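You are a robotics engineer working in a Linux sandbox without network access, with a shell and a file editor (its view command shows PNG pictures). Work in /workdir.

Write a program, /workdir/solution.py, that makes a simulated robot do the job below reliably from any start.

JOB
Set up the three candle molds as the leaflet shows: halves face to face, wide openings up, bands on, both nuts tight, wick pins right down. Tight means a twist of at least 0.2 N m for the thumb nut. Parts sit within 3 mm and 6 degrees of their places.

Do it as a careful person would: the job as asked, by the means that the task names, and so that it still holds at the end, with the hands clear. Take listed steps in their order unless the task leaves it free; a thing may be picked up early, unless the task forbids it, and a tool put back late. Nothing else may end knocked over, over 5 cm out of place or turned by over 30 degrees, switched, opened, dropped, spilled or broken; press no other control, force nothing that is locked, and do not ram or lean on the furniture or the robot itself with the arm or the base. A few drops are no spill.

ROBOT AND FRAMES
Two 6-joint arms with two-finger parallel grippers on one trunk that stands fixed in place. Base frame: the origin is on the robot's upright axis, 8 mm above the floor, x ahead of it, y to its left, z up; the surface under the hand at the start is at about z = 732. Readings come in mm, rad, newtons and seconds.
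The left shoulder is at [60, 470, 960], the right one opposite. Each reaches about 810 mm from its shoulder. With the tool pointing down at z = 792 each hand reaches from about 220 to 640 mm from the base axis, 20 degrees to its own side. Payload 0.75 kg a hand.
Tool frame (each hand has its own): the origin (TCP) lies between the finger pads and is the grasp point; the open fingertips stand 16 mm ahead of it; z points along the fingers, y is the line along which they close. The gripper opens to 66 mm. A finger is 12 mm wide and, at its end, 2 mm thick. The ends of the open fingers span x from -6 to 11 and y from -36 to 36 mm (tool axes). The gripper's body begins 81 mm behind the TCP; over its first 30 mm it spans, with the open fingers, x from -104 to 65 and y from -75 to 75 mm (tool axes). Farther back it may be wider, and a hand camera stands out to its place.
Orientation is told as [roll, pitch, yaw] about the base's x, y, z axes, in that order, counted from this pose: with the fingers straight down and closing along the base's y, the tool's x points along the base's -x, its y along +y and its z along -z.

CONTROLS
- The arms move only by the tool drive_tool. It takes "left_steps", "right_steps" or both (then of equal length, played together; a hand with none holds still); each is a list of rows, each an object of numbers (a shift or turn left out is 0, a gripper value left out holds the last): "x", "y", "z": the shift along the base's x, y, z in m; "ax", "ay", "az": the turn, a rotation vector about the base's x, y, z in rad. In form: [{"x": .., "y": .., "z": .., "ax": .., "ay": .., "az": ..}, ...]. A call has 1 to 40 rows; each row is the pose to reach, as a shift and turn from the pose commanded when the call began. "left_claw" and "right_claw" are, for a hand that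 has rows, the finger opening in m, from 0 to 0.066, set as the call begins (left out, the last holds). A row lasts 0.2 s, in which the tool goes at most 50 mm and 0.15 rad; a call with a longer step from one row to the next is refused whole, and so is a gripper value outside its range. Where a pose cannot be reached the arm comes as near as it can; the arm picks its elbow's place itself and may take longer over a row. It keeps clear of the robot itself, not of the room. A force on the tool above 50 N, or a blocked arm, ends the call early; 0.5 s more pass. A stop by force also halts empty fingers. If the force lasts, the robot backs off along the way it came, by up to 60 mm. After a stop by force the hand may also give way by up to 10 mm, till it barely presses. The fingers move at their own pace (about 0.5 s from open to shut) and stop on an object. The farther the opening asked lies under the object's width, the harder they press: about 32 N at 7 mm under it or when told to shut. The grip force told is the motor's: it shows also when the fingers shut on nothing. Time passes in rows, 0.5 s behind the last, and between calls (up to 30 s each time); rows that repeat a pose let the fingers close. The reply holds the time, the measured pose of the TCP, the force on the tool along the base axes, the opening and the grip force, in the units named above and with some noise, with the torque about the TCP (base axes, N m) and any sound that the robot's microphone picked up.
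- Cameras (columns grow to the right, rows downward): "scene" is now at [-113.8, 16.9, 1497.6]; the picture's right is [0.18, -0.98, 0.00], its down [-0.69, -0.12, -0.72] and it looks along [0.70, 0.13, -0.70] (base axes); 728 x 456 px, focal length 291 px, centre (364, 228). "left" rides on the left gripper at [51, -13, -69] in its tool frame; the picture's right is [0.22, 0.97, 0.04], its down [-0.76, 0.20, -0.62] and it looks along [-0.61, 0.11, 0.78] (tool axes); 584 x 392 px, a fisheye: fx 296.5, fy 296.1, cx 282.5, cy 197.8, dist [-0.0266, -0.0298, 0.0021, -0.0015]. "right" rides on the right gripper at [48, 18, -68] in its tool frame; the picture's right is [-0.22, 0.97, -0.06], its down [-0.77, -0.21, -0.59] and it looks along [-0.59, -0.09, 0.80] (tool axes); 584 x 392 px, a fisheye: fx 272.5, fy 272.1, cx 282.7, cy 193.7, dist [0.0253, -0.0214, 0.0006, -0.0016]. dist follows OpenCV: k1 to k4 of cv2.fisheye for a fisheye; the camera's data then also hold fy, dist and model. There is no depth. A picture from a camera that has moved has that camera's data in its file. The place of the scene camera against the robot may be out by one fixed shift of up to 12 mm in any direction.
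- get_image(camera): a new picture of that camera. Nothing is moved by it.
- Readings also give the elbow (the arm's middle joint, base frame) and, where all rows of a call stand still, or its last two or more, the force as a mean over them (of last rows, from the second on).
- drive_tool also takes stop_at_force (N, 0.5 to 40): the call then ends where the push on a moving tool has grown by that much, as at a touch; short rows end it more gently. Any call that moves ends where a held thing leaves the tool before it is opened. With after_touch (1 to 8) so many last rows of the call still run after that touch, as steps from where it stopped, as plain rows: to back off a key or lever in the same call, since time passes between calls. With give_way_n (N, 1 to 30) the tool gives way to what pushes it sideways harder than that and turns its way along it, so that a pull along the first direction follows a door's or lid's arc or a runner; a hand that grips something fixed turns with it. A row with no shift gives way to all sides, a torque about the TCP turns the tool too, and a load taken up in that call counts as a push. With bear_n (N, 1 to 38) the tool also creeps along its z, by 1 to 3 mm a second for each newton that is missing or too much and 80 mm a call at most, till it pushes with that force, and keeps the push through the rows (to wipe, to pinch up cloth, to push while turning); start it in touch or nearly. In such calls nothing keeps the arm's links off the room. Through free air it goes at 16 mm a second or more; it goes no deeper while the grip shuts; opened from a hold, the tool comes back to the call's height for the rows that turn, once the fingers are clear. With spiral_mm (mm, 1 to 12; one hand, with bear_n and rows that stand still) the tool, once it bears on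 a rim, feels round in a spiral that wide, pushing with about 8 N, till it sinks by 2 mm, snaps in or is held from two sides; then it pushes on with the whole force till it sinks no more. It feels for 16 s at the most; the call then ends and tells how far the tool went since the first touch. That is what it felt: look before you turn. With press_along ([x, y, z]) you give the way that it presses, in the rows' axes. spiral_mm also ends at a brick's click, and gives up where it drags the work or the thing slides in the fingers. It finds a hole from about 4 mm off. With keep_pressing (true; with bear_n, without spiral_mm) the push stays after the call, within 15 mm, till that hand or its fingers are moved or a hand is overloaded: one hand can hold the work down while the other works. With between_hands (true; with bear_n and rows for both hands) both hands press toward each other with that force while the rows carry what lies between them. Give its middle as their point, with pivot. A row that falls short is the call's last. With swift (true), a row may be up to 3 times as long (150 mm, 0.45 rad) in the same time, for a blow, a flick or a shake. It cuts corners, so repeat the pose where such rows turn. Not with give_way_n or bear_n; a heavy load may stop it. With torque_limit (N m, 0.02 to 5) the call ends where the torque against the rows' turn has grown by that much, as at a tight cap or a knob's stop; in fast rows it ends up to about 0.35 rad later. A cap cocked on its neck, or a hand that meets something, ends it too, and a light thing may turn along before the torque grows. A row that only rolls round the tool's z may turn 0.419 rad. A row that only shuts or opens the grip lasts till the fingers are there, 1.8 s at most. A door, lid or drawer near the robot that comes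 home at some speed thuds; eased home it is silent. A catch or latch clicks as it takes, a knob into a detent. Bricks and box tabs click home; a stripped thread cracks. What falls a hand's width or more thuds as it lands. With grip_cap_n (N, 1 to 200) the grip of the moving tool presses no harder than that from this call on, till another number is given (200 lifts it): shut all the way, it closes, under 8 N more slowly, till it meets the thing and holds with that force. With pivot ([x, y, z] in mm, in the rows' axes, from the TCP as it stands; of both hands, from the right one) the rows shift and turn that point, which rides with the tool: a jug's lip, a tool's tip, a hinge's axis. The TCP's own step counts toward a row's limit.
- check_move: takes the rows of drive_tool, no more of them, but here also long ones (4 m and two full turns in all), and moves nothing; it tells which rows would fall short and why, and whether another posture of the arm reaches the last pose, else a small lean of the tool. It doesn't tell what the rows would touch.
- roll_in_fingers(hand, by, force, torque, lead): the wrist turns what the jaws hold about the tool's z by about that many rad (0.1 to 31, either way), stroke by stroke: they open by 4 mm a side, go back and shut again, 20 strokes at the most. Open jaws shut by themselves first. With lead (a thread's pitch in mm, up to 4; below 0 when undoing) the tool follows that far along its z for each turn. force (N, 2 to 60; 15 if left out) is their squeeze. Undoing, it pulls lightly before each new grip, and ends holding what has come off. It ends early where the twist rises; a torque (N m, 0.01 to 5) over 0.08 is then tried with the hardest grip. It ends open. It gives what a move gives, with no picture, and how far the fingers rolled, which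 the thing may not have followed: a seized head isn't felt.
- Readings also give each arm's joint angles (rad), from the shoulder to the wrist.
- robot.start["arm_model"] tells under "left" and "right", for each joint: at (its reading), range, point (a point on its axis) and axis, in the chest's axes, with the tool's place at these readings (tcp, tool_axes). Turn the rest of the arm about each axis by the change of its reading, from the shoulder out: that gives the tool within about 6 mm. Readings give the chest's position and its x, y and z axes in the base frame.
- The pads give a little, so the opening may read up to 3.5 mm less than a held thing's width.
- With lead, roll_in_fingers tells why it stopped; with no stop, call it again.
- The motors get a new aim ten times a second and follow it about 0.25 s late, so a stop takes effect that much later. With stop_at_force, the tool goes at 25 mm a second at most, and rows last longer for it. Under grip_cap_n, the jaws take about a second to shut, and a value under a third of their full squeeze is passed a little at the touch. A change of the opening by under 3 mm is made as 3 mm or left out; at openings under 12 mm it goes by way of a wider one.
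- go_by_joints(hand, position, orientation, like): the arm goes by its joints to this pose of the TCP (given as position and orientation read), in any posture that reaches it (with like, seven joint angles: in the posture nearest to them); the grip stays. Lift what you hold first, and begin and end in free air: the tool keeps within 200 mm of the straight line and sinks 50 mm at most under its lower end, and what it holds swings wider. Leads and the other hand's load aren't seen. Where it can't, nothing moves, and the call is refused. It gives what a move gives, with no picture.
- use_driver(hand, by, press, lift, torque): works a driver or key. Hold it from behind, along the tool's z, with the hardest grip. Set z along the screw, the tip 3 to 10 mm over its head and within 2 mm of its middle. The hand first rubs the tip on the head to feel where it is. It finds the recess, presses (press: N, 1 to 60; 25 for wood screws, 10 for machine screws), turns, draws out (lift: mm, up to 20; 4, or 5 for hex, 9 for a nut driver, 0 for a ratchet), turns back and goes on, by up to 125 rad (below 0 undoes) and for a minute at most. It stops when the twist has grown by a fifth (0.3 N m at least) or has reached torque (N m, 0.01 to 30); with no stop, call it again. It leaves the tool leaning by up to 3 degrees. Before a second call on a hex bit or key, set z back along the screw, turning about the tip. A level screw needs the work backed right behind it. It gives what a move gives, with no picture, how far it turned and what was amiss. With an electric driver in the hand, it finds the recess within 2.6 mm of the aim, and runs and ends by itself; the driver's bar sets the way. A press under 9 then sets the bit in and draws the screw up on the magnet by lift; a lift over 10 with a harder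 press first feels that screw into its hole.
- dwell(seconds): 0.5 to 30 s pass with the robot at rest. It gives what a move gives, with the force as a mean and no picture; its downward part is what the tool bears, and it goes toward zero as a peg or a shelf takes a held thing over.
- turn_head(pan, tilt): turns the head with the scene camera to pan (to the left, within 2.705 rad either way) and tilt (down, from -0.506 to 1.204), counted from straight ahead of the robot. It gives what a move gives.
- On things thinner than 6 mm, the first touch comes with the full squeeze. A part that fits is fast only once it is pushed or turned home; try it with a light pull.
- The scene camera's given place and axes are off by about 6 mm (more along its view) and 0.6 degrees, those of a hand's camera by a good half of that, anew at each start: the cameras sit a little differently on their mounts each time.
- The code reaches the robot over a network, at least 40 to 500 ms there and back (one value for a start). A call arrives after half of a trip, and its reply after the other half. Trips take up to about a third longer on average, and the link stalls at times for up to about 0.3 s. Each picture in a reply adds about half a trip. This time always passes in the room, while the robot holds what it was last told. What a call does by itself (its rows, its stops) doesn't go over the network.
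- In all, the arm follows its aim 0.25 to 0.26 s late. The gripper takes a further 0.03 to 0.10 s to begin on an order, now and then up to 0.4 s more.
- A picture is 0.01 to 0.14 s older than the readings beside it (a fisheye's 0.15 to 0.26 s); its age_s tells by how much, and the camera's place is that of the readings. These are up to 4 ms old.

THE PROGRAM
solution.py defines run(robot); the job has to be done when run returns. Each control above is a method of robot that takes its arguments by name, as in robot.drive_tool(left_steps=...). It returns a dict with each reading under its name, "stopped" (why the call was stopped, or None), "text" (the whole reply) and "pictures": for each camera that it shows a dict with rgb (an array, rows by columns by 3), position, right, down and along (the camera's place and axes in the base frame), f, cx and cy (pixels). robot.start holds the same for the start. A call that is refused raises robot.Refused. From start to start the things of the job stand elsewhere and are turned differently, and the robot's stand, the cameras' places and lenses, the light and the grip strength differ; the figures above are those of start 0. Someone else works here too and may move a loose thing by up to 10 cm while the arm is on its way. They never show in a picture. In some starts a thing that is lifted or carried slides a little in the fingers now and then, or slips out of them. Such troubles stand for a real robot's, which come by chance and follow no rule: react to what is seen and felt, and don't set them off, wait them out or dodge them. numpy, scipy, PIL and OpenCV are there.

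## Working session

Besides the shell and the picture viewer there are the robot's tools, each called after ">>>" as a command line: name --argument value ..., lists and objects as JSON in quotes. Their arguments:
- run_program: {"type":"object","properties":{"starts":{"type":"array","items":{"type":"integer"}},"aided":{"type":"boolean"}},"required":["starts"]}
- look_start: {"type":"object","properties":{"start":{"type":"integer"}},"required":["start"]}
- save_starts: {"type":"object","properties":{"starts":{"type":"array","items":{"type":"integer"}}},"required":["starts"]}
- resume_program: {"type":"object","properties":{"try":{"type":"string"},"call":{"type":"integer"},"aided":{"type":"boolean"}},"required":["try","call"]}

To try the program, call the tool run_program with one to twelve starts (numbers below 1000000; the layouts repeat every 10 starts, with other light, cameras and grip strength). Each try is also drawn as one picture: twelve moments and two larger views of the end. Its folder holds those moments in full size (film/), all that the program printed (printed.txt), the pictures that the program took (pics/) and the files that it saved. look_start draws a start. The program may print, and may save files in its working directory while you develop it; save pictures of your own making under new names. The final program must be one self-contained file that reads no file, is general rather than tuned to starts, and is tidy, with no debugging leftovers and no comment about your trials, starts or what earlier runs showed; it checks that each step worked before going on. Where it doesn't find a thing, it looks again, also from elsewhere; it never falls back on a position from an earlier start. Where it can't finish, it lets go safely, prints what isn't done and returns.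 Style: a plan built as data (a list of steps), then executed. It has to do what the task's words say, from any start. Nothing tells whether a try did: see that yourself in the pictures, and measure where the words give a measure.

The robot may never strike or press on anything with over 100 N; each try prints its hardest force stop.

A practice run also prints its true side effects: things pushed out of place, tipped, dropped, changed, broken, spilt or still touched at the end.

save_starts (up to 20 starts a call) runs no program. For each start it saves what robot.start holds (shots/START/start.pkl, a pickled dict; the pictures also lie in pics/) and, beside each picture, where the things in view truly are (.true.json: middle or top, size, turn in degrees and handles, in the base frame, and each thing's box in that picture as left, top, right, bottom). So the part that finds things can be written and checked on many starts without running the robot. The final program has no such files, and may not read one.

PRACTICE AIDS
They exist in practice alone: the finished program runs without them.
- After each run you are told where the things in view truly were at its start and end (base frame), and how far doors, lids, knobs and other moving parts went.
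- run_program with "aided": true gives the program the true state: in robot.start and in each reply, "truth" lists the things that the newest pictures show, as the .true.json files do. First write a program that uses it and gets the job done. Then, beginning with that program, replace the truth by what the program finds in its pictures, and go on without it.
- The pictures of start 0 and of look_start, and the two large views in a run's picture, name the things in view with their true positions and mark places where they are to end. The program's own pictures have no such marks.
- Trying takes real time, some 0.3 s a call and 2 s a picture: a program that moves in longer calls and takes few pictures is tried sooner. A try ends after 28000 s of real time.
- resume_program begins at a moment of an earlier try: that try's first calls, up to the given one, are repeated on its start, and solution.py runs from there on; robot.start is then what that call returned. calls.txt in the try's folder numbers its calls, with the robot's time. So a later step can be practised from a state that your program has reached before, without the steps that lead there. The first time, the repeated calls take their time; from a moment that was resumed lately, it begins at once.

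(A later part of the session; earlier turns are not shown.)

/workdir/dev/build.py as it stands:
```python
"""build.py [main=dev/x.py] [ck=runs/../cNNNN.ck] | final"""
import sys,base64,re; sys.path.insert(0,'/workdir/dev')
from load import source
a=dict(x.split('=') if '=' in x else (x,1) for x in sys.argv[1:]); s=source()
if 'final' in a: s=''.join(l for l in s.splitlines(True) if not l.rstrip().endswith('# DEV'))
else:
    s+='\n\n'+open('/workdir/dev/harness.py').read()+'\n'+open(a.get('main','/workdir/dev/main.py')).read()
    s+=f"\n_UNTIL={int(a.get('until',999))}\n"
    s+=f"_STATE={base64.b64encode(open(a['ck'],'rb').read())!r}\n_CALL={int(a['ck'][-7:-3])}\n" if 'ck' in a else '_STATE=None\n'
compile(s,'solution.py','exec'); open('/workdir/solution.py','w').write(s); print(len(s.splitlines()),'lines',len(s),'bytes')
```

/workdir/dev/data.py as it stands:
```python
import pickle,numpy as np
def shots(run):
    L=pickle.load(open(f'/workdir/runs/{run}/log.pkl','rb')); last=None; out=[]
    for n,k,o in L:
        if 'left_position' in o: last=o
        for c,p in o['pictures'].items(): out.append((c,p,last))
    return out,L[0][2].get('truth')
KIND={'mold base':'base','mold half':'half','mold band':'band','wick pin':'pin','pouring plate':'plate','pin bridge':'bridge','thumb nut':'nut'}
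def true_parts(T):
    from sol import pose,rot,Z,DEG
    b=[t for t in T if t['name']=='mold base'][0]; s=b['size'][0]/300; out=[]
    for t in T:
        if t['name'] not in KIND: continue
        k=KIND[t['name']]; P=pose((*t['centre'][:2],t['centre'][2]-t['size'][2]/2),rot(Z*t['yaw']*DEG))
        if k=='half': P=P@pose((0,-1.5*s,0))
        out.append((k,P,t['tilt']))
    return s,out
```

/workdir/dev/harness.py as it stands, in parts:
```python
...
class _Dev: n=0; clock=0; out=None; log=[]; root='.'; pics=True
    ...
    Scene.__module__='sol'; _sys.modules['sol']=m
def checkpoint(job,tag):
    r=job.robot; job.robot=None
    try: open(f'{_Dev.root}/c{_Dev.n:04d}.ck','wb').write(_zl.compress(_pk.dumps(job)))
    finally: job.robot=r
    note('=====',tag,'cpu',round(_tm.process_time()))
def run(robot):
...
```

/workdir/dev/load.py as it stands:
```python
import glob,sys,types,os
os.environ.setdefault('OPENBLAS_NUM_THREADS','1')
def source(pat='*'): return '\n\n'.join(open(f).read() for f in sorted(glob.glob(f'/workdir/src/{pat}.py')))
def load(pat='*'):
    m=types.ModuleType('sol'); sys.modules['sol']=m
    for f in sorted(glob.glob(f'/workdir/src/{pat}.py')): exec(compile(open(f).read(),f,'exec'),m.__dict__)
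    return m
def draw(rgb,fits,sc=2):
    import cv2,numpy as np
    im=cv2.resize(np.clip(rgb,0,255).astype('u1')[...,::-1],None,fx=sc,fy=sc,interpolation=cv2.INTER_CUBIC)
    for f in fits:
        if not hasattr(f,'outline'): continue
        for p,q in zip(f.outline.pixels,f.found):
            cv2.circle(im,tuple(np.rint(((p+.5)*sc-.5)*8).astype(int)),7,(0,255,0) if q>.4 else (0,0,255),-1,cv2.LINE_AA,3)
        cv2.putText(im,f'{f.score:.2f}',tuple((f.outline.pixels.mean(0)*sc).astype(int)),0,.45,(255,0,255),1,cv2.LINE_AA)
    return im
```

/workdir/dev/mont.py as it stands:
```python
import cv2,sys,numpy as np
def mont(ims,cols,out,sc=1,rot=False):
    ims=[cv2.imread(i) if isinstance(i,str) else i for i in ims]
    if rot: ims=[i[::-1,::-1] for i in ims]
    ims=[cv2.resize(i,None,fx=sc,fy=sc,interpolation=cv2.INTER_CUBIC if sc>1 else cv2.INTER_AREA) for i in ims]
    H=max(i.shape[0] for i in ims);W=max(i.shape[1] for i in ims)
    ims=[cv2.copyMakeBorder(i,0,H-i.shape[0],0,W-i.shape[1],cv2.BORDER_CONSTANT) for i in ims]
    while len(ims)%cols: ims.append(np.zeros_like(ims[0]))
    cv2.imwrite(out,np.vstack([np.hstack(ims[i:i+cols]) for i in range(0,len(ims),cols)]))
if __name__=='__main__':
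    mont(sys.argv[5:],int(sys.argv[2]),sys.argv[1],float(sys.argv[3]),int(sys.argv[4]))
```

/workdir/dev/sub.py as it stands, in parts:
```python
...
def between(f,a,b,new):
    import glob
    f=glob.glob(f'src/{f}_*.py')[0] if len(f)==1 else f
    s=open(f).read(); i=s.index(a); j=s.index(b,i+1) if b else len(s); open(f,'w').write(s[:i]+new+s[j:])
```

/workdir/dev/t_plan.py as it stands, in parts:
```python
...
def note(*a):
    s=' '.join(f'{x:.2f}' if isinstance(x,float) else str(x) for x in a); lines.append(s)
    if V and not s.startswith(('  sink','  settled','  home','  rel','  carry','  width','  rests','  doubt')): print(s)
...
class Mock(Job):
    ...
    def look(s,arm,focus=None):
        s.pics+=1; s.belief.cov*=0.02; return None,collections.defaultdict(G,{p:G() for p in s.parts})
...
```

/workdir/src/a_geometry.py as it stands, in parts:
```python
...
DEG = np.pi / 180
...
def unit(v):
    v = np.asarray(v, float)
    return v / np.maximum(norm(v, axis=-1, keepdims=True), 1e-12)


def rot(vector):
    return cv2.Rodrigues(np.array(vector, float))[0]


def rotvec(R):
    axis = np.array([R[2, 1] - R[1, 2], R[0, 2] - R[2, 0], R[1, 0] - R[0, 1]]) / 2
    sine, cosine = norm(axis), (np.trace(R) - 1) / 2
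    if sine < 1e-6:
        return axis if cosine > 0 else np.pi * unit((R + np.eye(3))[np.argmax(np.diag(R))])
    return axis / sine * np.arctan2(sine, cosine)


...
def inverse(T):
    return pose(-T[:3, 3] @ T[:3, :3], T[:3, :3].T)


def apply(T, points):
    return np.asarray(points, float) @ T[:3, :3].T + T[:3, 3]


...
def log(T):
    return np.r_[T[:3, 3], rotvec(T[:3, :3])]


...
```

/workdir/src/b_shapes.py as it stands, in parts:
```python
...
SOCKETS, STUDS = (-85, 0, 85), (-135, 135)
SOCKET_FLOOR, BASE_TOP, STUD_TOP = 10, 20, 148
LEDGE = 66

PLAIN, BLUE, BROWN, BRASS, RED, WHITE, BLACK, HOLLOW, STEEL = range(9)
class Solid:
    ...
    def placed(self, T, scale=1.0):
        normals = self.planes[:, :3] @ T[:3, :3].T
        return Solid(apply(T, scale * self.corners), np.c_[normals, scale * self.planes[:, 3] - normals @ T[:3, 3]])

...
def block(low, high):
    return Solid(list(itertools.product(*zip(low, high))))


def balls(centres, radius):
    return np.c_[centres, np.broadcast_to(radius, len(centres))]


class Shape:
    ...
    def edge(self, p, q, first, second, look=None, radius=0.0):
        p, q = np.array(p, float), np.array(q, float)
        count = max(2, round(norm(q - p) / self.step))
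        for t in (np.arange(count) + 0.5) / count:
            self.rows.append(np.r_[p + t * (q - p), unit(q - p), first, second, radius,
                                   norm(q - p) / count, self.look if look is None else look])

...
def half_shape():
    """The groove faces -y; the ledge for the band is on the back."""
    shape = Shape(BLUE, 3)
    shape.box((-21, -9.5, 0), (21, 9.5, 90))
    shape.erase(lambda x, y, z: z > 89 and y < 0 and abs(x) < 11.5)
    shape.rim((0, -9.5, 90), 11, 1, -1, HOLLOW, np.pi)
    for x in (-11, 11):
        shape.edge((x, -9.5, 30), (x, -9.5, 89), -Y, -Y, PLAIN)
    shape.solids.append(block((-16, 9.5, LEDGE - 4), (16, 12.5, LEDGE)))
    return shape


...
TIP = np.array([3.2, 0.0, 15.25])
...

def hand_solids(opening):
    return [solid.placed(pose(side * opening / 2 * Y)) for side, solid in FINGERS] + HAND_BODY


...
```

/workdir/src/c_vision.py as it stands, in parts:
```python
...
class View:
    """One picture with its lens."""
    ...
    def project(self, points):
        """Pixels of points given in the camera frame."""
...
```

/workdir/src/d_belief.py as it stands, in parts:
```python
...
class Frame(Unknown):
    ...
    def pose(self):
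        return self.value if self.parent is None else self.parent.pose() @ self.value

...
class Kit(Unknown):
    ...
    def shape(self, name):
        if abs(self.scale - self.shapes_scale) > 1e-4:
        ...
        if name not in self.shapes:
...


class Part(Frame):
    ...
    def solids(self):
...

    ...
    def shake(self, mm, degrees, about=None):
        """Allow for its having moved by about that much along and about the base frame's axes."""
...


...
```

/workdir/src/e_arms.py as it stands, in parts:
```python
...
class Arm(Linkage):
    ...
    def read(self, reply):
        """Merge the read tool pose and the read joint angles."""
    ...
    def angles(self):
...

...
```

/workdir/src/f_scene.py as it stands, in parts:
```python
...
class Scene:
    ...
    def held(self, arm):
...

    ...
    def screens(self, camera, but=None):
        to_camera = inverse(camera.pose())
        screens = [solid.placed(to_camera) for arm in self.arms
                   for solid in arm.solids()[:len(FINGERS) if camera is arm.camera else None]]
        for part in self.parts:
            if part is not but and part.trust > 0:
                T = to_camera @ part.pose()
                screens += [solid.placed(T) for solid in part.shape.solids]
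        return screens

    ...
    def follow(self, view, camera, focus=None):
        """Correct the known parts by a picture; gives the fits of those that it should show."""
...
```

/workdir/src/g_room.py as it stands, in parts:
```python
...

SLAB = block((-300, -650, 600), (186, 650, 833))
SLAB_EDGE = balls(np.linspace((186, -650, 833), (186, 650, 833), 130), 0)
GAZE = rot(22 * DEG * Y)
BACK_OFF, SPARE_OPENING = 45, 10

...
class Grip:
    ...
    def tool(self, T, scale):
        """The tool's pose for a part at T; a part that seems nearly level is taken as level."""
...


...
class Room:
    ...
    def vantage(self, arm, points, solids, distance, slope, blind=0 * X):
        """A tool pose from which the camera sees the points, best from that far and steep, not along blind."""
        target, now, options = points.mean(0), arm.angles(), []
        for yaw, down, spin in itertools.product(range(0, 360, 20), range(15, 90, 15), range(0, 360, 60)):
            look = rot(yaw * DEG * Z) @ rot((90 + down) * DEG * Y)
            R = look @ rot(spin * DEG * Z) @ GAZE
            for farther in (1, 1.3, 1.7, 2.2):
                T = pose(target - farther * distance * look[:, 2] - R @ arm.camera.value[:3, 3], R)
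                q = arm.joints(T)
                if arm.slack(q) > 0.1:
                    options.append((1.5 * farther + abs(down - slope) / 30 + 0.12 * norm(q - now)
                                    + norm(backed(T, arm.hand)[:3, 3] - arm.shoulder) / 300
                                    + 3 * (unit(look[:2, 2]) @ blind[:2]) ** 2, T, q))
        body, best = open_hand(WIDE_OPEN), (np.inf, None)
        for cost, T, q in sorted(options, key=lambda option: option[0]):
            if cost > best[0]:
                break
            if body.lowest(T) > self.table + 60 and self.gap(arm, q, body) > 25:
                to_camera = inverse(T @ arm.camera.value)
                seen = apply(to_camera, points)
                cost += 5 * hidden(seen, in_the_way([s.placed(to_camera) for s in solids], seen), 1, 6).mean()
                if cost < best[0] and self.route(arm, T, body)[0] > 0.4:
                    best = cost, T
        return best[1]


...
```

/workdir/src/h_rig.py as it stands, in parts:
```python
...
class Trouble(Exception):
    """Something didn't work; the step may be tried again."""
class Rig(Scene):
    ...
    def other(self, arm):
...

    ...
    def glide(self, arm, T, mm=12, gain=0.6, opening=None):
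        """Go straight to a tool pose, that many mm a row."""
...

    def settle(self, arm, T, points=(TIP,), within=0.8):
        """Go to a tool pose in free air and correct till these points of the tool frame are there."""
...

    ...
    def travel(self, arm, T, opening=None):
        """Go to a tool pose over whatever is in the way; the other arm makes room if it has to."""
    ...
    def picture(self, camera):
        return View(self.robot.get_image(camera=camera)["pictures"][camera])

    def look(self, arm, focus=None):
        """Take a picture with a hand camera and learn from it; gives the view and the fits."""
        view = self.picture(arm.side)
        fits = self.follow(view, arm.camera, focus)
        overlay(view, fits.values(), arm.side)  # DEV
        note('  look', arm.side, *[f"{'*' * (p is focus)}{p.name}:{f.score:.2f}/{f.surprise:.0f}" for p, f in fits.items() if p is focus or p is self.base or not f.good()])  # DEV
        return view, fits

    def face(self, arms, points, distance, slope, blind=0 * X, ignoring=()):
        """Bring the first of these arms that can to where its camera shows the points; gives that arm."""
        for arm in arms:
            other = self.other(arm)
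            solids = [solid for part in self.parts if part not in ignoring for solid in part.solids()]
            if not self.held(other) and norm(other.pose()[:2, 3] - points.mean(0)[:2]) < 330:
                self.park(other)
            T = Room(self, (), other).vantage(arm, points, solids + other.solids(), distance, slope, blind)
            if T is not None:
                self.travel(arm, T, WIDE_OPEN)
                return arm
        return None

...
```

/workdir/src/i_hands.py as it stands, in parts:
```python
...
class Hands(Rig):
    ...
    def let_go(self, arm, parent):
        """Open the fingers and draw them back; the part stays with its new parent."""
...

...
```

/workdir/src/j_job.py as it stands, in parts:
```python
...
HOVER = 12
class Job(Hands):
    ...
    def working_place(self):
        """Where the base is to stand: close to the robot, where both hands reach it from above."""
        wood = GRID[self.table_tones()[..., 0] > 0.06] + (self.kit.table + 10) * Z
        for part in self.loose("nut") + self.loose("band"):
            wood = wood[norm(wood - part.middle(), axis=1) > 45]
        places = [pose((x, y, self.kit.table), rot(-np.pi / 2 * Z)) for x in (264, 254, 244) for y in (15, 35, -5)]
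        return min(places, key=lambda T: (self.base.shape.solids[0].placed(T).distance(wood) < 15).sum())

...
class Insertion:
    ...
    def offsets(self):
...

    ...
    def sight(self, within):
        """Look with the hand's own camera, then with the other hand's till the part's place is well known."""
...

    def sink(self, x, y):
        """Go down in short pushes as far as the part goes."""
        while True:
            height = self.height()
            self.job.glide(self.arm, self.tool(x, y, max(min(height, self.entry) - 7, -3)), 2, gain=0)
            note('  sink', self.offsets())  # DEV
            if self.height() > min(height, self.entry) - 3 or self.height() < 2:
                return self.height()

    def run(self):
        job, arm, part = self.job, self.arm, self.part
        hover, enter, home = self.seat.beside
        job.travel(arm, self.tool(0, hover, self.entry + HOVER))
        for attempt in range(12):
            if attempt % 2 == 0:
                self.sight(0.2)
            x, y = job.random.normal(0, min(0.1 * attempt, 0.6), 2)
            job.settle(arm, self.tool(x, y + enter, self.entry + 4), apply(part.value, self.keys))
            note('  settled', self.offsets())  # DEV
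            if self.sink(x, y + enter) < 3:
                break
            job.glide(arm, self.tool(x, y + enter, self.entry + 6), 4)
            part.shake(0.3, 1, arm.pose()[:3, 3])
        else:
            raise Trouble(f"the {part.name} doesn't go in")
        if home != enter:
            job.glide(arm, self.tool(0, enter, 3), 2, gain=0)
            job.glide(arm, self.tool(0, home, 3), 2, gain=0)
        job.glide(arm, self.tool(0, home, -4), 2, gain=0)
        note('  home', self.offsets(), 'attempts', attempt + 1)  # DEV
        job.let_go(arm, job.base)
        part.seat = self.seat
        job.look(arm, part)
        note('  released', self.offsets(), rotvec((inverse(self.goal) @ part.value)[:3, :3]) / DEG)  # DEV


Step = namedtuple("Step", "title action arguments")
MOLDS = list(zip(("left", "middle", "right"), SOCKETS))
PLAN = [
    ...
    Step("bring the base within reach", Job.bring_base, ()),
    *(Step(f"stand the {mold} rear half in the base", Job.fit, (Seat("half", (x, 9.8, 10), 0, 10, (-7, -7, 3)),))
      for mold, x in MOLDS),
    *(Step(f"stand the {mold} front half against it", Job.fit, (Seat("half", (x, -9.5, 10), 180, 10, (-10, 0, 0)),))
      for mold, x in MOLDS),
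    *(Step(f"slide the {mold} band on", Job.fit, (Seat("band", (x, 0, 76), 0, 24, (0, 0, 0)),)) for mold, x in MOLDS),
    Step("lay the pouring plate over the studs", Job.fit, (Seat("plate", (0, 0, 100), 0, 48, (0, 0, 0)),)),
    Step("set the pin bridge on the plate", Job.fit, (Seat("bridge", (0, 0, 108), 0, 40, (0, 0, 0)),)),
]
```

```bash
cd /workdir; cut -c1-170 runs/011_start0/trace.txt | head -120; grep -h 'home\|released\|width\|rests' runs/011_start[03]/trace.txt | cut -c1-150
```

```text
0 0s ===== 0 find the parts cpu 0
7 9s leaflet [737.8 -101.4 774.2 315.0]
9 29s   look left base:0.98/1
12 41s   look right base:0.98/2
14 48s   look left base:0.94/0
16 52s   look right base:0.88/0 band:0.45/14
18 57s   look left base:0.90/1 band:0.47/2
20 61s   look right
22 65s   look left base:0.88/0 band:0.52/2 band:0.49/1
24 68s   look right
26 72s   look left
26 72s scale 95.78 table 732.51 plate3[439  31] bridge3[372  57] base3[582  68] half3[434 333] half3[422 399] half3[733 296] nut3[ 298 -268] nut3[ 422 -159] half3[493 263
26 72s ===== 1 bring the base within reach cpu 21
29 83s   stud grip left 1.00 [-0.0 -0.7 -0.7]
29 83s   stud grip right 0.93 [0.5 0.1 -0.9]
32 96s   look left *base:0.97/0
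33 96s   look right *base:0.98/0
38 107s   carry [-2.2 0.8 -19.6] [-3.2 -0.4 -20.9]
39 108s   carry [0.4 1.7 -4.8] [0.9 0.5 -5.2]
40 111s   carry [-1.5 -0.4 -0.7] [-0.9 -1.6 -0.3]
41 114s   carry [0.2 0.7 2.2] [1.0 -0.3 1.8]
42 116s   carry [0.2 -0.4 2.3] [1.4 -1.1 0.8]
43 119s   carry [-0.1 0.0 1.2] [-0.7 -1.1 0.1]
44 122s   carry [1.3 -0.0 1.4] [1.0 -0.6 1.1]
50 140s   look left *base:0.97/0
53 154s   look right *base:0.89/0
53 154s ===== 2 stand the left rear half in the base cpu 23
55 162s   look left
55 162s   turns half 0.99 0.99 0.33 0.34 0.42 0.43 0.35 0.31 0.83 0.83 0.67 0.38 0.26 0.37 0.37 0.25 0.28 0.99
55 162s pick half [433.1 333.1 775.0] left rating 0.93 lean 40.00 width 40.29 camera below
57 171s   look left base:0.86/1 *half:1.00/2 nut:0.34/1
60 177s   width 39.40 of 40.29
61 179s ===== holding cpu 27
62 179s   look left base:0.82/0 *half:0.93/0 nut:0.49/1
64 184s   look left base:0.89/1 *half:0.88/0
64 184s   doubt 1.09 [-1.0 -0.2] at [1.2 -7.8 23.9 1.2 -8.6 23.8]
64 184s   route merit 0.56 right [124.6 10.4 903.4] [316.0 -63.6 856.5] [268.9 94.4 856.4] [36.2 40.0 40.0 40.0 40.0 40.0 40.0 40.0 40.0 40.0 40.0 40.0 34.3 39.4 25.0 31.
67 196s   look right base:0.98/1 *half:0.95/1
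67 196s   doubt 0.57 [-1.0 -0.2] at [1.1 -7.7 24.0 1.1 -8.3 23.9]
69 198s   look right base:0.98/0 *half:0.96/0
69 198s   doubt 0.46 [-1.0 -0.1] at [1.1 -7.8 24.1 1.1 -8.3 24.0]
71 200s   look right base:0.98/0 *half:0.99/0
72 202s   settled [0.3 -7.3 14.5 0.3 -7.1 14.6]
73 204s   sink [-0.9 -8.3 1.4 -0.9 -8.5 1.5]
76 209s   home [-1.0 0.3 -1.6 -1.0 -0.0 -1.8] attempts 1
79 214s   look left base:0.88/0 *half:0.92/0
79 214s   released [-0.8 0.5 -1.8 -0.8 -0.1 -1.9] [0.1 0.1 -0.9]
79 214s ===== 3 stand the middle rear half in the base cpu 28
83 232s   look left base:0.99/0
83 232s   turns half 0.88 0.84 0.39 0.23 0.38 0.38 0.26 0.27 0.71 0.73 0.59 0.42 0.24 0.31 0.28 0.18 0.27 0.89
83 232s pick half [494.1 262.9 774.0] left rating 1.00 lean 25.00 width 40.31 camera below
86 244s   look left base:0.75/1 *half:1.00/1
89 250s   width 39.40 of 40.31
90 252s ===== holding cpu 31
91 252s   look left base:0.75/1 *half:0.92/0 band:0.45/0
93 257s   look left base:0.86/0 *half:0.94/0
93 257s   doubt 0.64 [-1.0 -0.2] at [1.7 -8.0 25.6 1.7 -7.7 25.7]
95 264s   look right base:0.85/0 *half:0.96/0
95 264s   doubt 0.41 [-1.0 0.2] at [1.6 -7.9 25.6 1.6 -7.6 25.7]
97 271s   look right base:0.94/1 *half:0.88/2
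97 271s   doubt 0.37 [-1.0 -0.2] at [1.6 -7.8 25.6 1.6 -7.7 25.7]
99 279s   look right base:0.94/0 *half:0.73/0
100 281s   settled [0.2 -6.6 13.6 0.2 -6.6 13.8]
101 283s   sink [-0.4 -5.4 3.9 -0.4 -5.1 4.0]
102 285s   sink [-0.1 -5.4 -1.7 -0.1 -5.2 -1.7]
105 290s   home [-0.5 0.4 -1.6 -0.5 0.4 -1.7] attempts 1
108 295s   look left base:0.74/0 *half:0.99/0
108 295s   released [-0.4 -0.3 -1.8 -0.4 -0.1 -1.7] [-0.1 -0.0 0.2]
108 295s ===== 4 stand the right rear half in the base cpu 33
111 309s   look left
111 309s   turns half 0.93 0.92 0.29 0.34 0.41 0.42 0.25 0.44 0.47 0.61 0.55 0.21 0.28 0.32 0.31 0.25 0.38 0.92
111 309s pick half [495.8 530.8 773.6] left rating 0.60 lean 0.00 width 18.23 camera below
113 317s   look left *half:0.96/2
116 323s   width 17.10 of 18.23
117 325s ===== holding cpu 35
118 325s   look left *half:0.93/0
121 339s   look left base:0.95/1 *half:0.81/0
121 339s   doubt 0.58 [-0.6 0.8] at [2.6 -8.6 24.6 2.6 -8.6 25.0]
123 344s   look right base:0.34/1 nut:0.30/1 *half:0.72/3
123 344s   doubt 0.50 [-1.0 0.2] at [2.2 -8.7 25.2 2.2 -8.7 25.7]
126 355s   look right base:0.88/0 *half:0.56/1
126 355s   doubt 0.45 [-0.6 0.8] at [2.1 -8.5 25.3 2.1 -8.4 25.7]
129 366s   look right base:0.34/3 *half:0.73/1 nut:0.36/2
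133 372s   settled [-0.7 -7.8 12.1 -0.7 -7.6 12.1]
134 374s   sink [0.6 -6.7 8.0 0.6 -6.6 8.1]
139 380s   settled [0.2 -5.9 14.0 0.2 -5.9 14.0]
140 382s   sink [0.7 -6.8 8.3 0.7 -6.7 8.4]
142 384s   look left base:0.96/0 *half:0.78/1
142 384s   doubt 0.51 [-0.9 0.4] at [-0.2 -7.5 12.9 -0.2 -7.5 13.0]
144 391s   look right base:0.92/0 *half:0.80/1
144 391s   doubt 0.42 [-1.0 -0.3] at [-0.4 -7.6 13.3 -0.4 -7.7 13.3]
144 391s   route merit 0.55 right [171.7 -197.6 902.3] [288.9 -253.1 875.4] [263.3 -54.6 845.6] [29.2 27.0 32.5 32.8 26.6 30.4 16.1 27.1 26.1 32.2 28.7 40.0 40.0 40.0 40.
147 406s   look right base:0.87/0 *half:0.63/1
147 406s   doubt 0.41 [-0.1 1.0] at [-0.4 -7.5 13.5 -0.4 -7.5 13.6]
149 410s   look right base:0.79/0 *half:0.93/1
150 412s   settled [-0.4 -7.5 14.7 -0.4 -7.4 14.7]
151 415s   sink [1.8 -7.1 9.5 1.8 -7.1 9.8]
154 418s   settled [0.1 -7.2 12.9 0.1 -7.3 13.0]
155 421s   sink [-0.4 -7.7 3.3 -0.4 -7.8 3.3]
156 422s   sink [0.5 -6.5 -1.3 0.5 -6.4 -1.2]
159 428s   home [0.5 0.4 -1.8 0.5 0.4 -1.8] attempts 4
162 432s   look left base:0.94/1 *half:0.95/0
162 432s   released [0.4 -0.1 -2.0 0.4 -0.0 -2.1] [-0.0 0.0 0.1]
162 432s ===== 5 stand the left front half against it cpu 39
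165 448s   look left
165 448s   turns half 0.98 0.98 0.42 0.36 0.38 0.34 0.35 0.44 0.79 0.79 0.62 0.45 0.30 0.40 0.35 0.24 0.40 0.98
165 448s pick half [421.3 397.9 774.3] left rating 0.52 lean 32.00 width 40.27 camera above
167 455s   look left *half:0.99/0
170 461s   width 39.40 of 40.27
171 463s ===== holding cpu 41
172 463s   look left *half:0.75/1
175 474s   look left base:0.96/0 *half:0.80/0 nut:0.52/0
175 474s   doubt 3.38 [-1.0 0.2] at [-1.6 -11.1 21.8 -1.6 -11.0 22.3]
177 483s   look right base:0.89/0 *half:0.94/1
177 483s   doubt 1.62 [0.2 1.0] at [-3.0 -12.2 21.9 -3.0 -12.1 23.1]
180 497s   look right base:0.75/0 *half:0.97/1
180 497s   doubt 0.62 [-1.0 0.3] at [-1.4 -12.5 22.4 -1.4 -12.3 22.7]
183 511s   look right base:0.89/1 *half:0.92/0
184 513s   settled [-0.6 -0.4 13.0 -0.6 -0.5 13.2]
185 516s   sink [0.1 0.1 2.2 0.1 0.3 2.1]
55 162s pick half [433.1 333.1 775.0] left rating 0.93 lean 40.00 width 40.29 camera below
60 177s   width 39.40 of 40.29
76 209s   home [-1.0 0.3 -1.6 -1.0 -0.0 -1.8] attempts 1
79 214s   released [-0.8 0.5 -1.8 -0.8 -0.1 -1.9] [0.1 0.1 -0.9]
83 232s pick half [494.1 262.9 774.0] left rating 1.00 lean 25.00 width 40.31 camera below
89 250s   width 39.40 of 40.31
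105 290s   home [-0.5 0.4 -1.6 -0.5 0.4 -1.7] attempts 1
108 295s   released [-0.4 -0.3 -1.8 -0.4 -0.1 -1.7] [-0.1 -0.0 0.2]
111 309s pick half [495.8 530.8 773.6] left rating 0.60 lean 0.00 width 18.23 camera below
116 323s   width 17.10 of 18.23
159 428s   home [0.5 0.4 -1.8 0.5 0.4 -1.8] attempts 4
162 432s   released [0.4 -0.1 -2.0 0.4 -0.0 -2.1] [-0.0 0.0 0.1]
165 448s pick half [421.3 397.9 774.3] left rating 0.52 lean 32.00 width 40.27 camera above
170 461s   width 39.40 of 40.27
187 518s   home [0.2 0.3 -2.2 0.2 0.4 -2.2] attempts 1
190 523s   released [-0.7 0.9 -2.5 -0.7 0.8 -2.0] [-0.2 -0.7 0.2]
192 530s pick half [733.4 384.0 773.8] left rating 0.61 lean 32.00 width 40.27 camera below
198 544s   width 39.10 of 40.27
212 569s   home [-0.1 0.9 -1.7 -0.1 0.4 -1.7] attempts 1
215 573s   released [0.0 0.1 -1.3 0.0 -0.2 -1.3] [1.0 0.1 0.4]
220 596s pick half [731.9 296.9 773.9] left rating 0.90 lean 55.00 width 40.27 camera above
226 616s   width 39.10 of 40.27
232 629s   rests at -0.65
236 638s pick half [410.8 360.3 774.5] left rating 0.63 lean 32.00 width 40.27 camera below
241 650s   width 39.40 of 40.27
281 741s   home [0.1 0.7 -1.7 0.1 0.7 -1.8] attempts 4
284 745s   released [0.2 1.1 -2.2 0.2 2.0 -2.3] [-0.6 0.1 -1.2]
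33 94s pick bridge [324.8 114.5 751.5] left rating 1.00 lean 0.00 width 16.31 camera above
38 104s   width 15.80 of 16.31
44 118s   rests at -0.91
72 194s pick half [428.6 274.4 781.9] left rating 0.96 lean 32.00 width 42.86 camera below
77 209s   width 41.60 of 42.86
97 248s   home [0.1 -0.3 -1.7 0.1 -0.1 -1.8] attempts 1
100 252s   released [-0.9 1.2 -1.8 -0.9 0.8 -2.2] [0.5 0.6 -0.6]
103 264s pick half [572.8 497.4 780.9] left rating 1.00 lean 25.00 width 42.86 camera below
109 280s   width 41.50 of 42.86
126 315s   home [-0.6 -0.1 -1.9 -0.6 -0.3 -1.9] attempts 1
129 319s   released [-0.7 0.3 -2.0 -0.7 0.2 -2.0] [0.1 0.0 -0.2]
132 333s pick half [458.2 383.5 780.2] left rating 0.60 lean 0.00 width 19.38 camera above
137 347s   width 18.40 of 19.38
156 376s   home [0.3 -1.3 -0.1 0.3 -1.5 -0.1] attempts 1
159 379s   released [-0.5 -0.3 -1.7 -0.5 -1.0 -1.9] [-0.2 0.2 -0.9]
164 396s pick half [709.6 347.9 780.5] left rating 0.70 lean 45.00 width 19.36 camera above
169 412s   width 18.20 of 19.36
175 422s   rests at -1.08
179 429s pick half [403.0 326.0 781.4] left rating 0.68 lean 32.00 width 42.78 camera below
185 444s   width 41.80 of 42.78
202 475s   home [0.6 0.1 -1.8 0.6 0.2 -1.8] attempts 1
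205 479s   released [-0.1 -0.4 -2.1 -0.1 -0.1 -2.2] [0.9 0.1 -0.4]
210 498s pick half [738.7 293.0 778.9] left rating 0.65 lean 55.00 width 19.35 camera below
216 513s   width 18.20 of 19.35
222 526s   rests at 0.09
226 536s pick half [413.4 236.6 780.5] left rating 0.72 lean 32.00 width 42.77 camera below
232 552s   width 41.80 of 42.77
249 586s   home [0.5 0.2 -2.0 0.5 0.4 -1.8] attempts 1
252 590s   released [0.5 -0.3 -2.0 0.5 -0.3 -2.3] [0.9 0.3 -0.0]
257 606s pick half [677.4 67.7 779.3] left rating 0.38 lean 55.00 width 19.34 camera above
263 623s   width 18.20 of 19.34
269 634s   rests at 0.27
273 642s pick half [387.6 262.2 781.2] left rating 0.65 lean 32.00 width 42.75 camera below
278 654s   width 41.80 of 42.75
294 681s   home [0.3 0.4 -1.7 0.3 0.3 -1.9] attempts 1
297 685s   released [0.3 0.1 -2.2 0.3 0.2 -2.3] [0.6 0.1 -0.1]
```

```bash
cd /workdir/runs/011_start0 && python3 ../../dev/mont.py ../../v/a.png 2 0.8 0 o0064.jpg o0067.jpg o0123.jpg o0183.jpg
```

```text
(no output)
```

View /workdir/v/a.png

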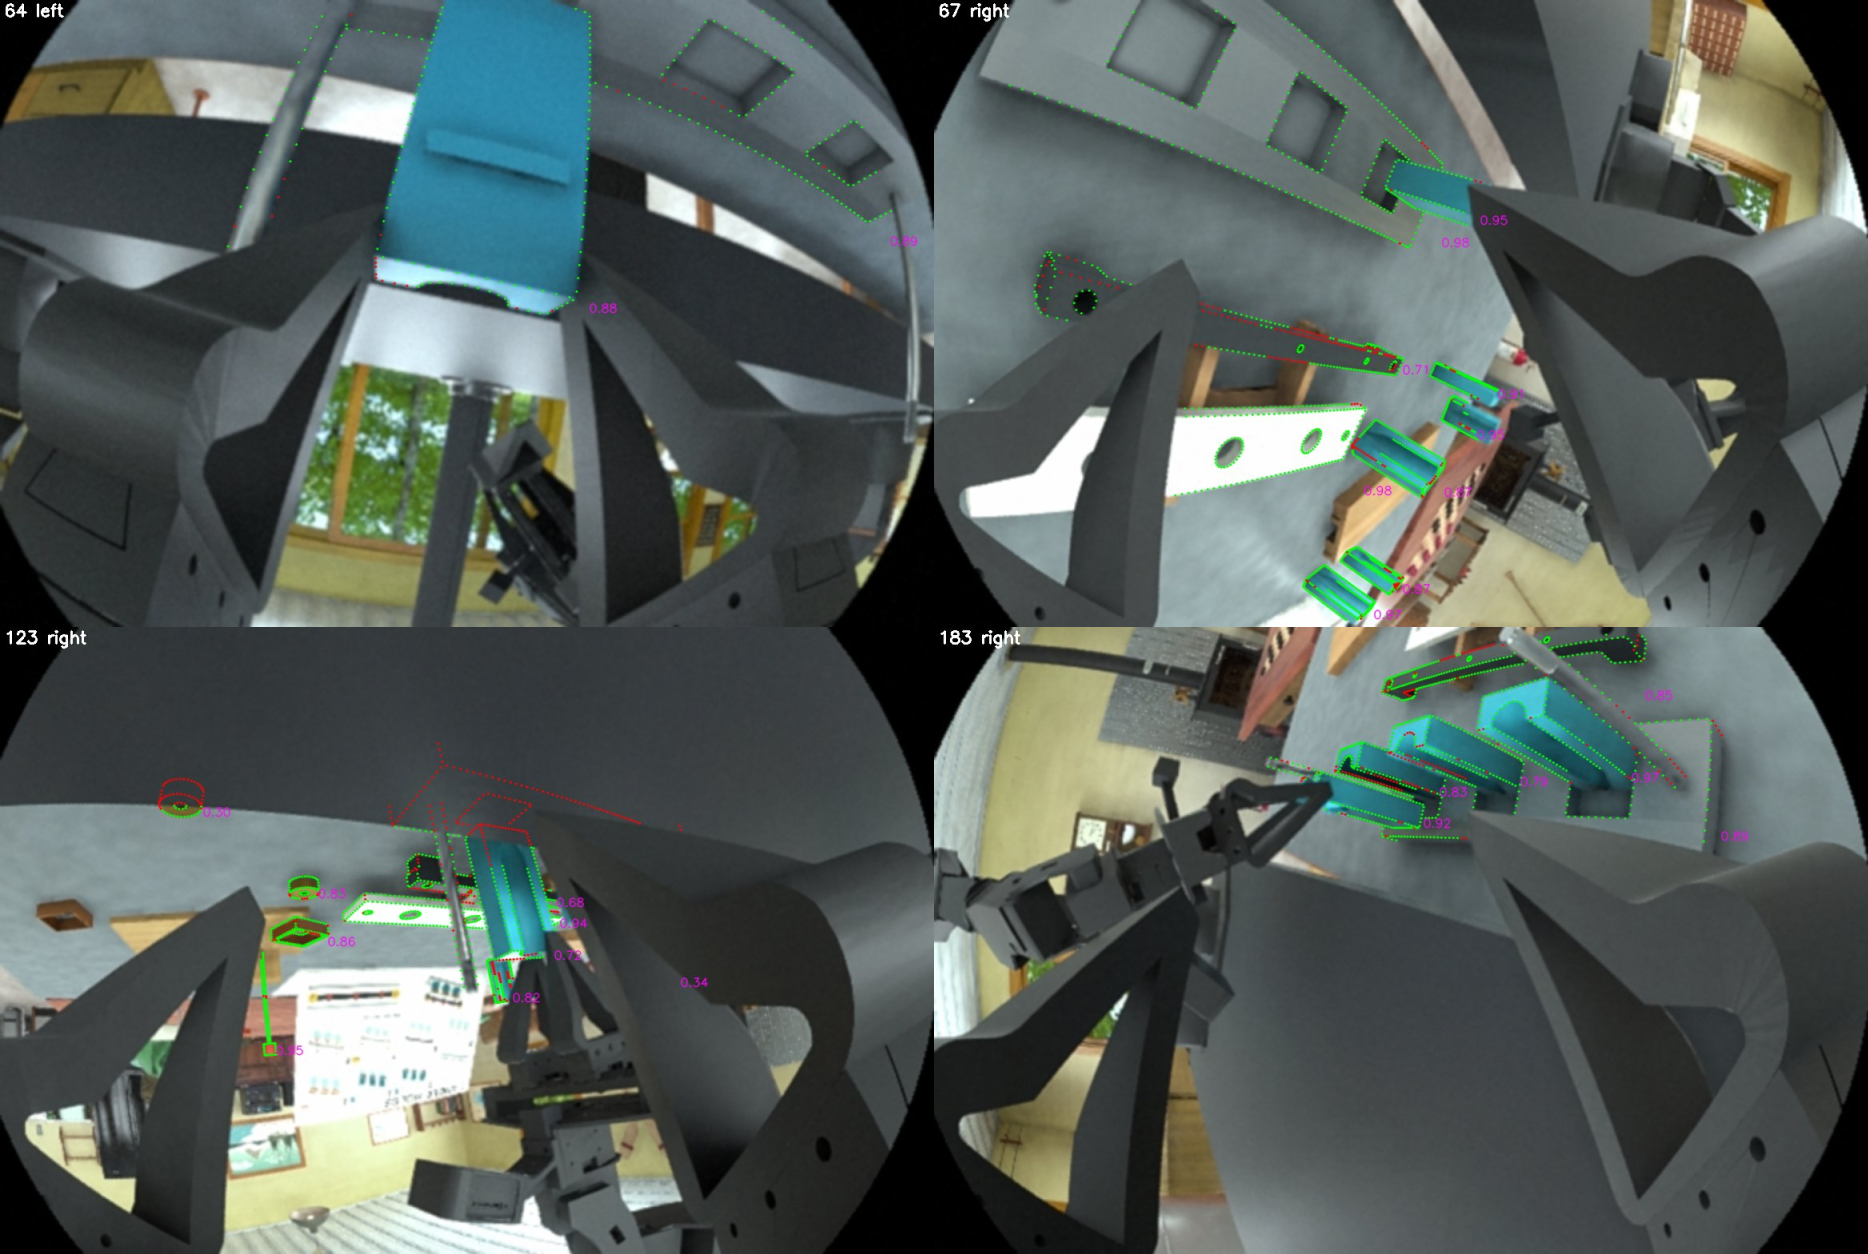

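```bash
cd /workdir && ls -la runs/011_start0/*.ck | head -3; df -h . | tail -1; cat > dev/rp.py <<'E'
"""helpers: load a checkpoint, pictures of a run by call number"""
import sys,pickle,zlib,glob; sys.path.insert(0,'/workdir/dev')
from load import *; m=load(); from sol import *
from mont import mont
np.set_printoptions(precision=2,suppress=True,linewidth=220,legacy='1.25')
m.note=print; m.overlay=m.checkpoint=lambda *a:0
def ck(run,n,p='c'): return pickle.loads(zlib.decompress(open(f'/workdir/runs/{run}/{p}{n:04d}.ck','rb').read()))
def logof(run): return pickle.load(open(f'/workdir/runs/{run}/log.pkl','rb'))
def pic(run,n):
    G=[x for x in logof(run) if x[0]=='get_image']; F=[f for f in sorted(glob.glob(f'/workdir/runs/{run}/pics/*.png'),key=lambda f:int(f.split('/')[-1].split('_')[0]))][-len(G):]
    for x,f in zip(G,F):
        if x[3]==n: p=dict(x[2]['pictures'][x[1]['camera']]); assert x[1]['camera'] in f; p['rgb']=cv2.imread(f)[...,::-1]; return p
def upto(j,run,a,b):
    for name,k,r,n in logof(run):
        if a<n<=b and 'left_position' in r:
            for arm in j.arms: arm.read(r)
def plane(p,T,s,o,u,v,ur,vr,k=8,grid=5,gain=1):
    """rectified picture of plane o+a*u+b*v (nominal mm) of a part at T in the camera frame"""
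    view=View(p); a=np.arange(ur[0],ur[1],1/k); b=np.arange(vr[1],vr[0],-1/k)
    P=np.array(o)+a[None,:,None]*np.array(u)+b[:,None,None]*np.array(v)
    im=np.clip(gain*cv2.remap(np.float32(p['rgb']),np.float32(view.project(apply(T,P*s))),None,cv2.INTER_CUBIC),0,255).astype('u1')[...,::-1].copy()
    for x in range(-(-ur[0]//grid)*grid,ur[1],grid):
        for y in range(-(-vr[0]//grid)*grid,vr[1],grid): cv2.circle(im,(int((x-ur[0])*k),int((vr[1]-y)*k)),1,(0,0,255),-1)
        if x%(2*grid)==0: cv2.putText(im,str(x),(int((x-ur[0])*k)-8,12),0,.35,(0,255,255))
    for y in range(-(-vr[0]//grid)*grid,vr[1],grid):
        if y%(2*grid)==0: cv2.putText(im,str(y),(0,int((vr[1]-y)*k)+4),0,.35,(0,255,255))
    return im
E
python3 - <<'E'
import sys; sys.path.insert(0,'/workdir/dev'); from rp import *
R='011_start0'; j=ck(R,61); L,Rr=j.arms; p=pic(R,62); F=j.follow(View(p),L.camera); h=j.held(L); s=j.kit.scale
ims=[plane(p,F[h].T,s,(0,9.5,0),X,Z,(-26,26),(20,95)),plane(p,F[h].T,s,(0,12.5,0),X,Z,(-26,26),(20,95))]
j=ck(R,171); L,Rr=j.arms; h=j.held(L); upto(j,R,171,183); p=pic(R,183); F=j.follow(View(p),Rr.camera); T=F[j.base].T; c=inverse(T)[:3,3]/s-(135,0,0); u=unit(np.cross(Z,c))
ims.append(plane(p,T,s,(135,0,0),u,Z,(-20,20),(85,160)))
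j=ck(R,117); L,Rr=j.arms; h=j.held(L); j.follow(View(pic(R,118)),L.camera); upto(j,R,117,121); j.follow(View(pic(R,121)),L.camera); upto(j,R,121,123);p=pic(R,123); F=j.follow(View(p),Rr.camera)
ims.append(plane(p,F[h].T,s,(0,-9.5,0),X,Z,(-30,30),(-5,95),6))
mont(ims,4,'/workdir/v/a.png')
E
```

```text
-rw-r--r-- 1 agent agent   1802 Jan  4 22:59 runs/011_start0/c0000.ck
-rw-r--r-- 1 agent agent 158110 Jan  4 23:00 runs/011_start0/c0026.ck
-rw-r--r-- 1 agent agent 158139 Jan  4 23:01 runs/011_start0/c0053.ck
/dev/vda        252G  2.2G   79G   3% /
```

View /workdir/v/a.png

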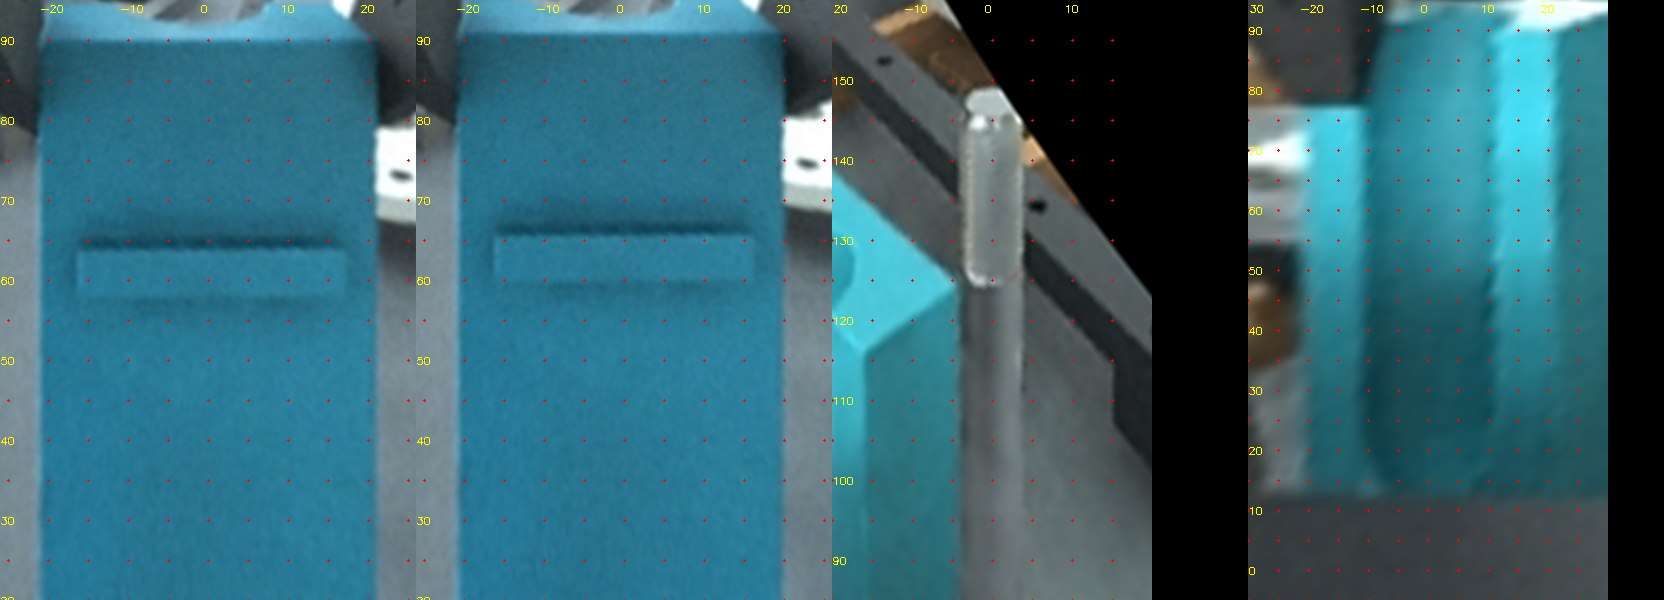

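```bash
cd /workdir && python3 - <<'E'
import sys; sys.path.insert(0,'/workdir/dev'); from sub import *
sub('b','SOCKET_FLOOR, BASE_TOP, STUD_TOP = 10, 20, 148\nLEDGE = 66','BASE_TOP, STUD_TOP = 20, 148')
sub('b','    shape.solids.append(block((-16, 9.5, LEDGE - 4), (16, 12.5, LEDGE)))','    shape.edge((-16, 12.5, 66), (16, 12.5, 66), Y, Y, PLAIN)\n    shape.solids.append(block((-16, 9.5, 60), (16, 12.5, 66)))')
sub('g','SLAB = block((-300, -650, 600), (186, 650, 833))\nSLAB_EDGE = balls(np.linspace((186, -650, 833), (186, 650, 833), 130), 0)\n','')
sub('b','''

def hand_solids''','''
# The slab on which the robot's arms stand.
SLAB = block((-300, -650, 600), (186, 650, 833))
SLAB_EDGE = balls(np.linspace((186, -650, 833), (186, 650, 833), 130), 0)


def hand_solids''')
sub('f','''        for part in self.parts:
            if part is not but''','''        screens.append(SLAB.placed(to_camera))
        for part in self.parts:
            if part is not but''')
sub('h','solids + other.solids(), distance','solids + other.solids() + [SLAB], distance')
sub('g','GAZE = rot(22 * DEG * Y)\n','')
sub('g','''        target, now, options = points.mean(0), arm.angles(), []
''','''        target, now, options = points.mean(0), arm.angles(), []
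        gaze = rot(np.cross(unit(TIP + 18 * X - arm.camera.value[:3, 3]), Z))
''')
sub('g','@ GAZE','@ gaze')
sub('h','''        view = self.picture(arm.side)
''','''        view = self.picture(arm.side)
        snapshot(self, focus)  # DEV
''')
sub('dev/harness.py','def checkpoint(job,tag):','''def snapshot(job,focus):
    job.focus=focus; checkpoint(job,None,'l')
def checkpoint(job,tag,p='c'):''')
sub('dev/harness.py','''    r=job.robot; job.robot=None
    try: open(f'{_Dev.root}/c{''','''    r=job.robot; job.robot=None; sh=job.kit.shapes; job.kit.shapes={}
    try: open(f'{_Dev.root}/{p}{''')
sub('dev/harness.py','''job.robot=r
    note(''','''job.robot=r; job.kit.shapes=sh
    if tag: note(''')
sub('dev/rp.py','m.overlay=','m.snapshot=m.overlay='); sub('dev/t_plan.py','m.overlay=','m.snapshot=m.overlay=')
sub('j','(264, 254, 244)','(264, 254)')
between('j','    def sink(','Step = namedtuple','''    def sink(self, x, y):
        """Go down in short pushes as far as the part goes; gives the height that is left."""
        while True:
            height = min(self.height(), self.entry)
            push = 7 if height > self.entry - 4 else 14
            self.job.glide(self.arm, self.tool(x, y, max(height - push, -4)), push / 3, gain=0)
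            note('  sink', self.offsets())  # DEV
            if self.height() > height - 3 or self.height() < 2:
                return self.height()

    def run(self):
        job, arm, part = self.job, self.arm, self.part
        hover, enter, home = self.seat.beside
        job.travel(arm, self.tool(0, hover, self.entry + HOVER))
        for attempt in range(12):
            if attempt % 2 == 0:
                self.sight(0.6)
            x, y = job.random.normal(0, min(0.1 * attempt, 0.6), 2)
            job.settle(arm, self.tool(x, y + enter, self.entry + 4), apply(part.value, self.keys))
            note('  settled', self.offsets())  # DEV
            if self.sink(x, y + enter) < 3:
                break
            job.glide(arm, self.tool(x, y + enter, self.entry + 6), 4)
            part.shake(0.3, 1, arm.pose()[:3, 3])
        else:
            raise Trouble(f"the {part.name} doesn't go in")
        if home != enter:
            job.glide(arm, self.tool(0, enter, 3), 2, gain=0)
            job.glide(arm, self.tool(0, home, 3), 2, gain=0)
        job.glide(arm, self.tool(0, home, -4), 2, gain=0)
        note('  home', self.offsets(), 'attempts', attempt + 1)  # DEV
        job.let_go(arm, job.base)
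        part.seat = self.seat
        job.look(arm, part)
        note('  released', self.offsets(), rotvec((inverse(self.goal) @ part.value)[:3, :3]) / DEG)  # DEV


''')
sub('j','(x, 9.8, 10), 0, 10','(x, 9.8, 8), 0, 12'); sub('j','(x, -9.5, 10), 180, 10','(x, -9.5, 8), 180, 12'); sub('j','(x, 0, 76)','(x, 0, 74)'); sub('j','(0, 0, 100), 0, 48','(0, 0, 98), 0, 50'); sub('j','(0, 0, 108), 0, 40','(0, 0, 106), 0, 42')
E
python3 dev/build.py ck=runs/011_start0/c0284.ck
```

```text
1943 lines 304537 bytes
```

>>> resume_program --try "011_start0" --call 284

```text
start 0: the program ran to its end; ended at 818 s after 27 calls; force stops 0; side effects: none; picture: runs/012_start0/film.png
truly, at the start (base frame, mm): mold base middle [582.0, 75.0, 803.0], turned -92.0 degrees; mold half middle [728.0, 307.0, 775.0], turned -81.0 degrees; mold half middle [488.0, 536.0, 775.0], turned 11.0 degrees; mold half middle [490.0, 269.0, 775.0], turned -49.0 degrees; mold half middle [728.0, 394.0, 775.0], turned -105.0 degrees; mold half middle [416.0, 403.0, 775.0], turned -94.0 degrees; mold half middle [429.0, 338.0, 775.0], turned -24.0 degrees; mold band middle [528.0, -135.0, 747.0], turned 62.0 degrees; wick pin middle [608.0, -167.0, 806.0], turned -91.0 degrees; mold band middle [529.0, -225.0, 747.0], turned -69.0 degrees; wick pin middle [631.0, -218.0, 806.0], turned -80.0 degrees; mold band middle [500.0, -392.0, 739.0], turned 105.0 degrees; wick pin middle [640.0, -274.0, 806.0], turned -100.0 degrees; pouring plate middle [440.0, 36.0, 757.0], turned 85.0 degrees; pin bridge middle [372.0, 61.0, 752.0], turned 84.0 degrees; thumb nut middle [424.0, -155.0, 739.0], turned 19.0 degrees
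truly, at the end (base frame, mm): mold base middle [262.0, 17.0, 803.0], turned -89.0 degrees; mold half middle [253.0, -65.0, 783.0], turned 91.0 degrees; mold half middle [274.0, -65.0, 783.0], turned -89.0 degrees; mold half middle [273.0, 17.0, 783.0], turned -89.0 degrees; mold half middle [252.0, 16.0, 783.0], turned 91.0 degrees; mold half middle [250.0, 99.0, 783.0], turned 91.0 degrees; mold half middle [271.0, 99.0, 783.0], turned -89.0 degrees; mold band middle [528.0, -135.0, 747.0], turned 62.0 degrees; wick pin middle [608.0, -167.0, 806.0], turned -91.0 degrees; mold band middle [262.0, 100.0, 810.0], turned -89.0 degrees; mold band middle [500.0, -392.0, 739.0], turned 105.0 degrees; pouring plate middle [440.0, 36.0, 757.0], turned 85.0 degrees; pin bridge middle [372.0, 61.0, 752.0], turned 84.0 degrees; thumb nut middle [424.0, -155.0, 739.0], turned 19.0 degrees; thumb nut middle [303.0, -265.0, 739.0], turned -172.0 degrees; fittings board middle [575.0, -227.0, 756.0], turned -80.0 degrees
rec,job)
    ~~~~~^^^^^^^^^
  File "solution.py", line 1937, in _main
    step.action(job,*step.arguments); job.at+=1
    ~~~~~~~~~~~^^^^^^^^^^^^^^^^^^^^^
  File "solution.py", line 1782, in fit
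    arm = arm or self.fetch(seat.name, self.base.pose() @ self.seat_pose(seat), lift)
                 ~~~~~~~~~~^^^^^^^^^^^^^^^^^^^^^^^^^^^^^^^^^^^^^^^^^^^^^^^^^^^^^^^^^^
  File "solution.py", line 1601, in fetch
    self.pick(part, hold)
    ~~~~~~~~~^^^^^^^^^^^^
  File "solution.py", line 1520, in pick
    raise Trouble(f"the {part.name} isn't where it was")
sol.Trouble: the band isn't where it was
```

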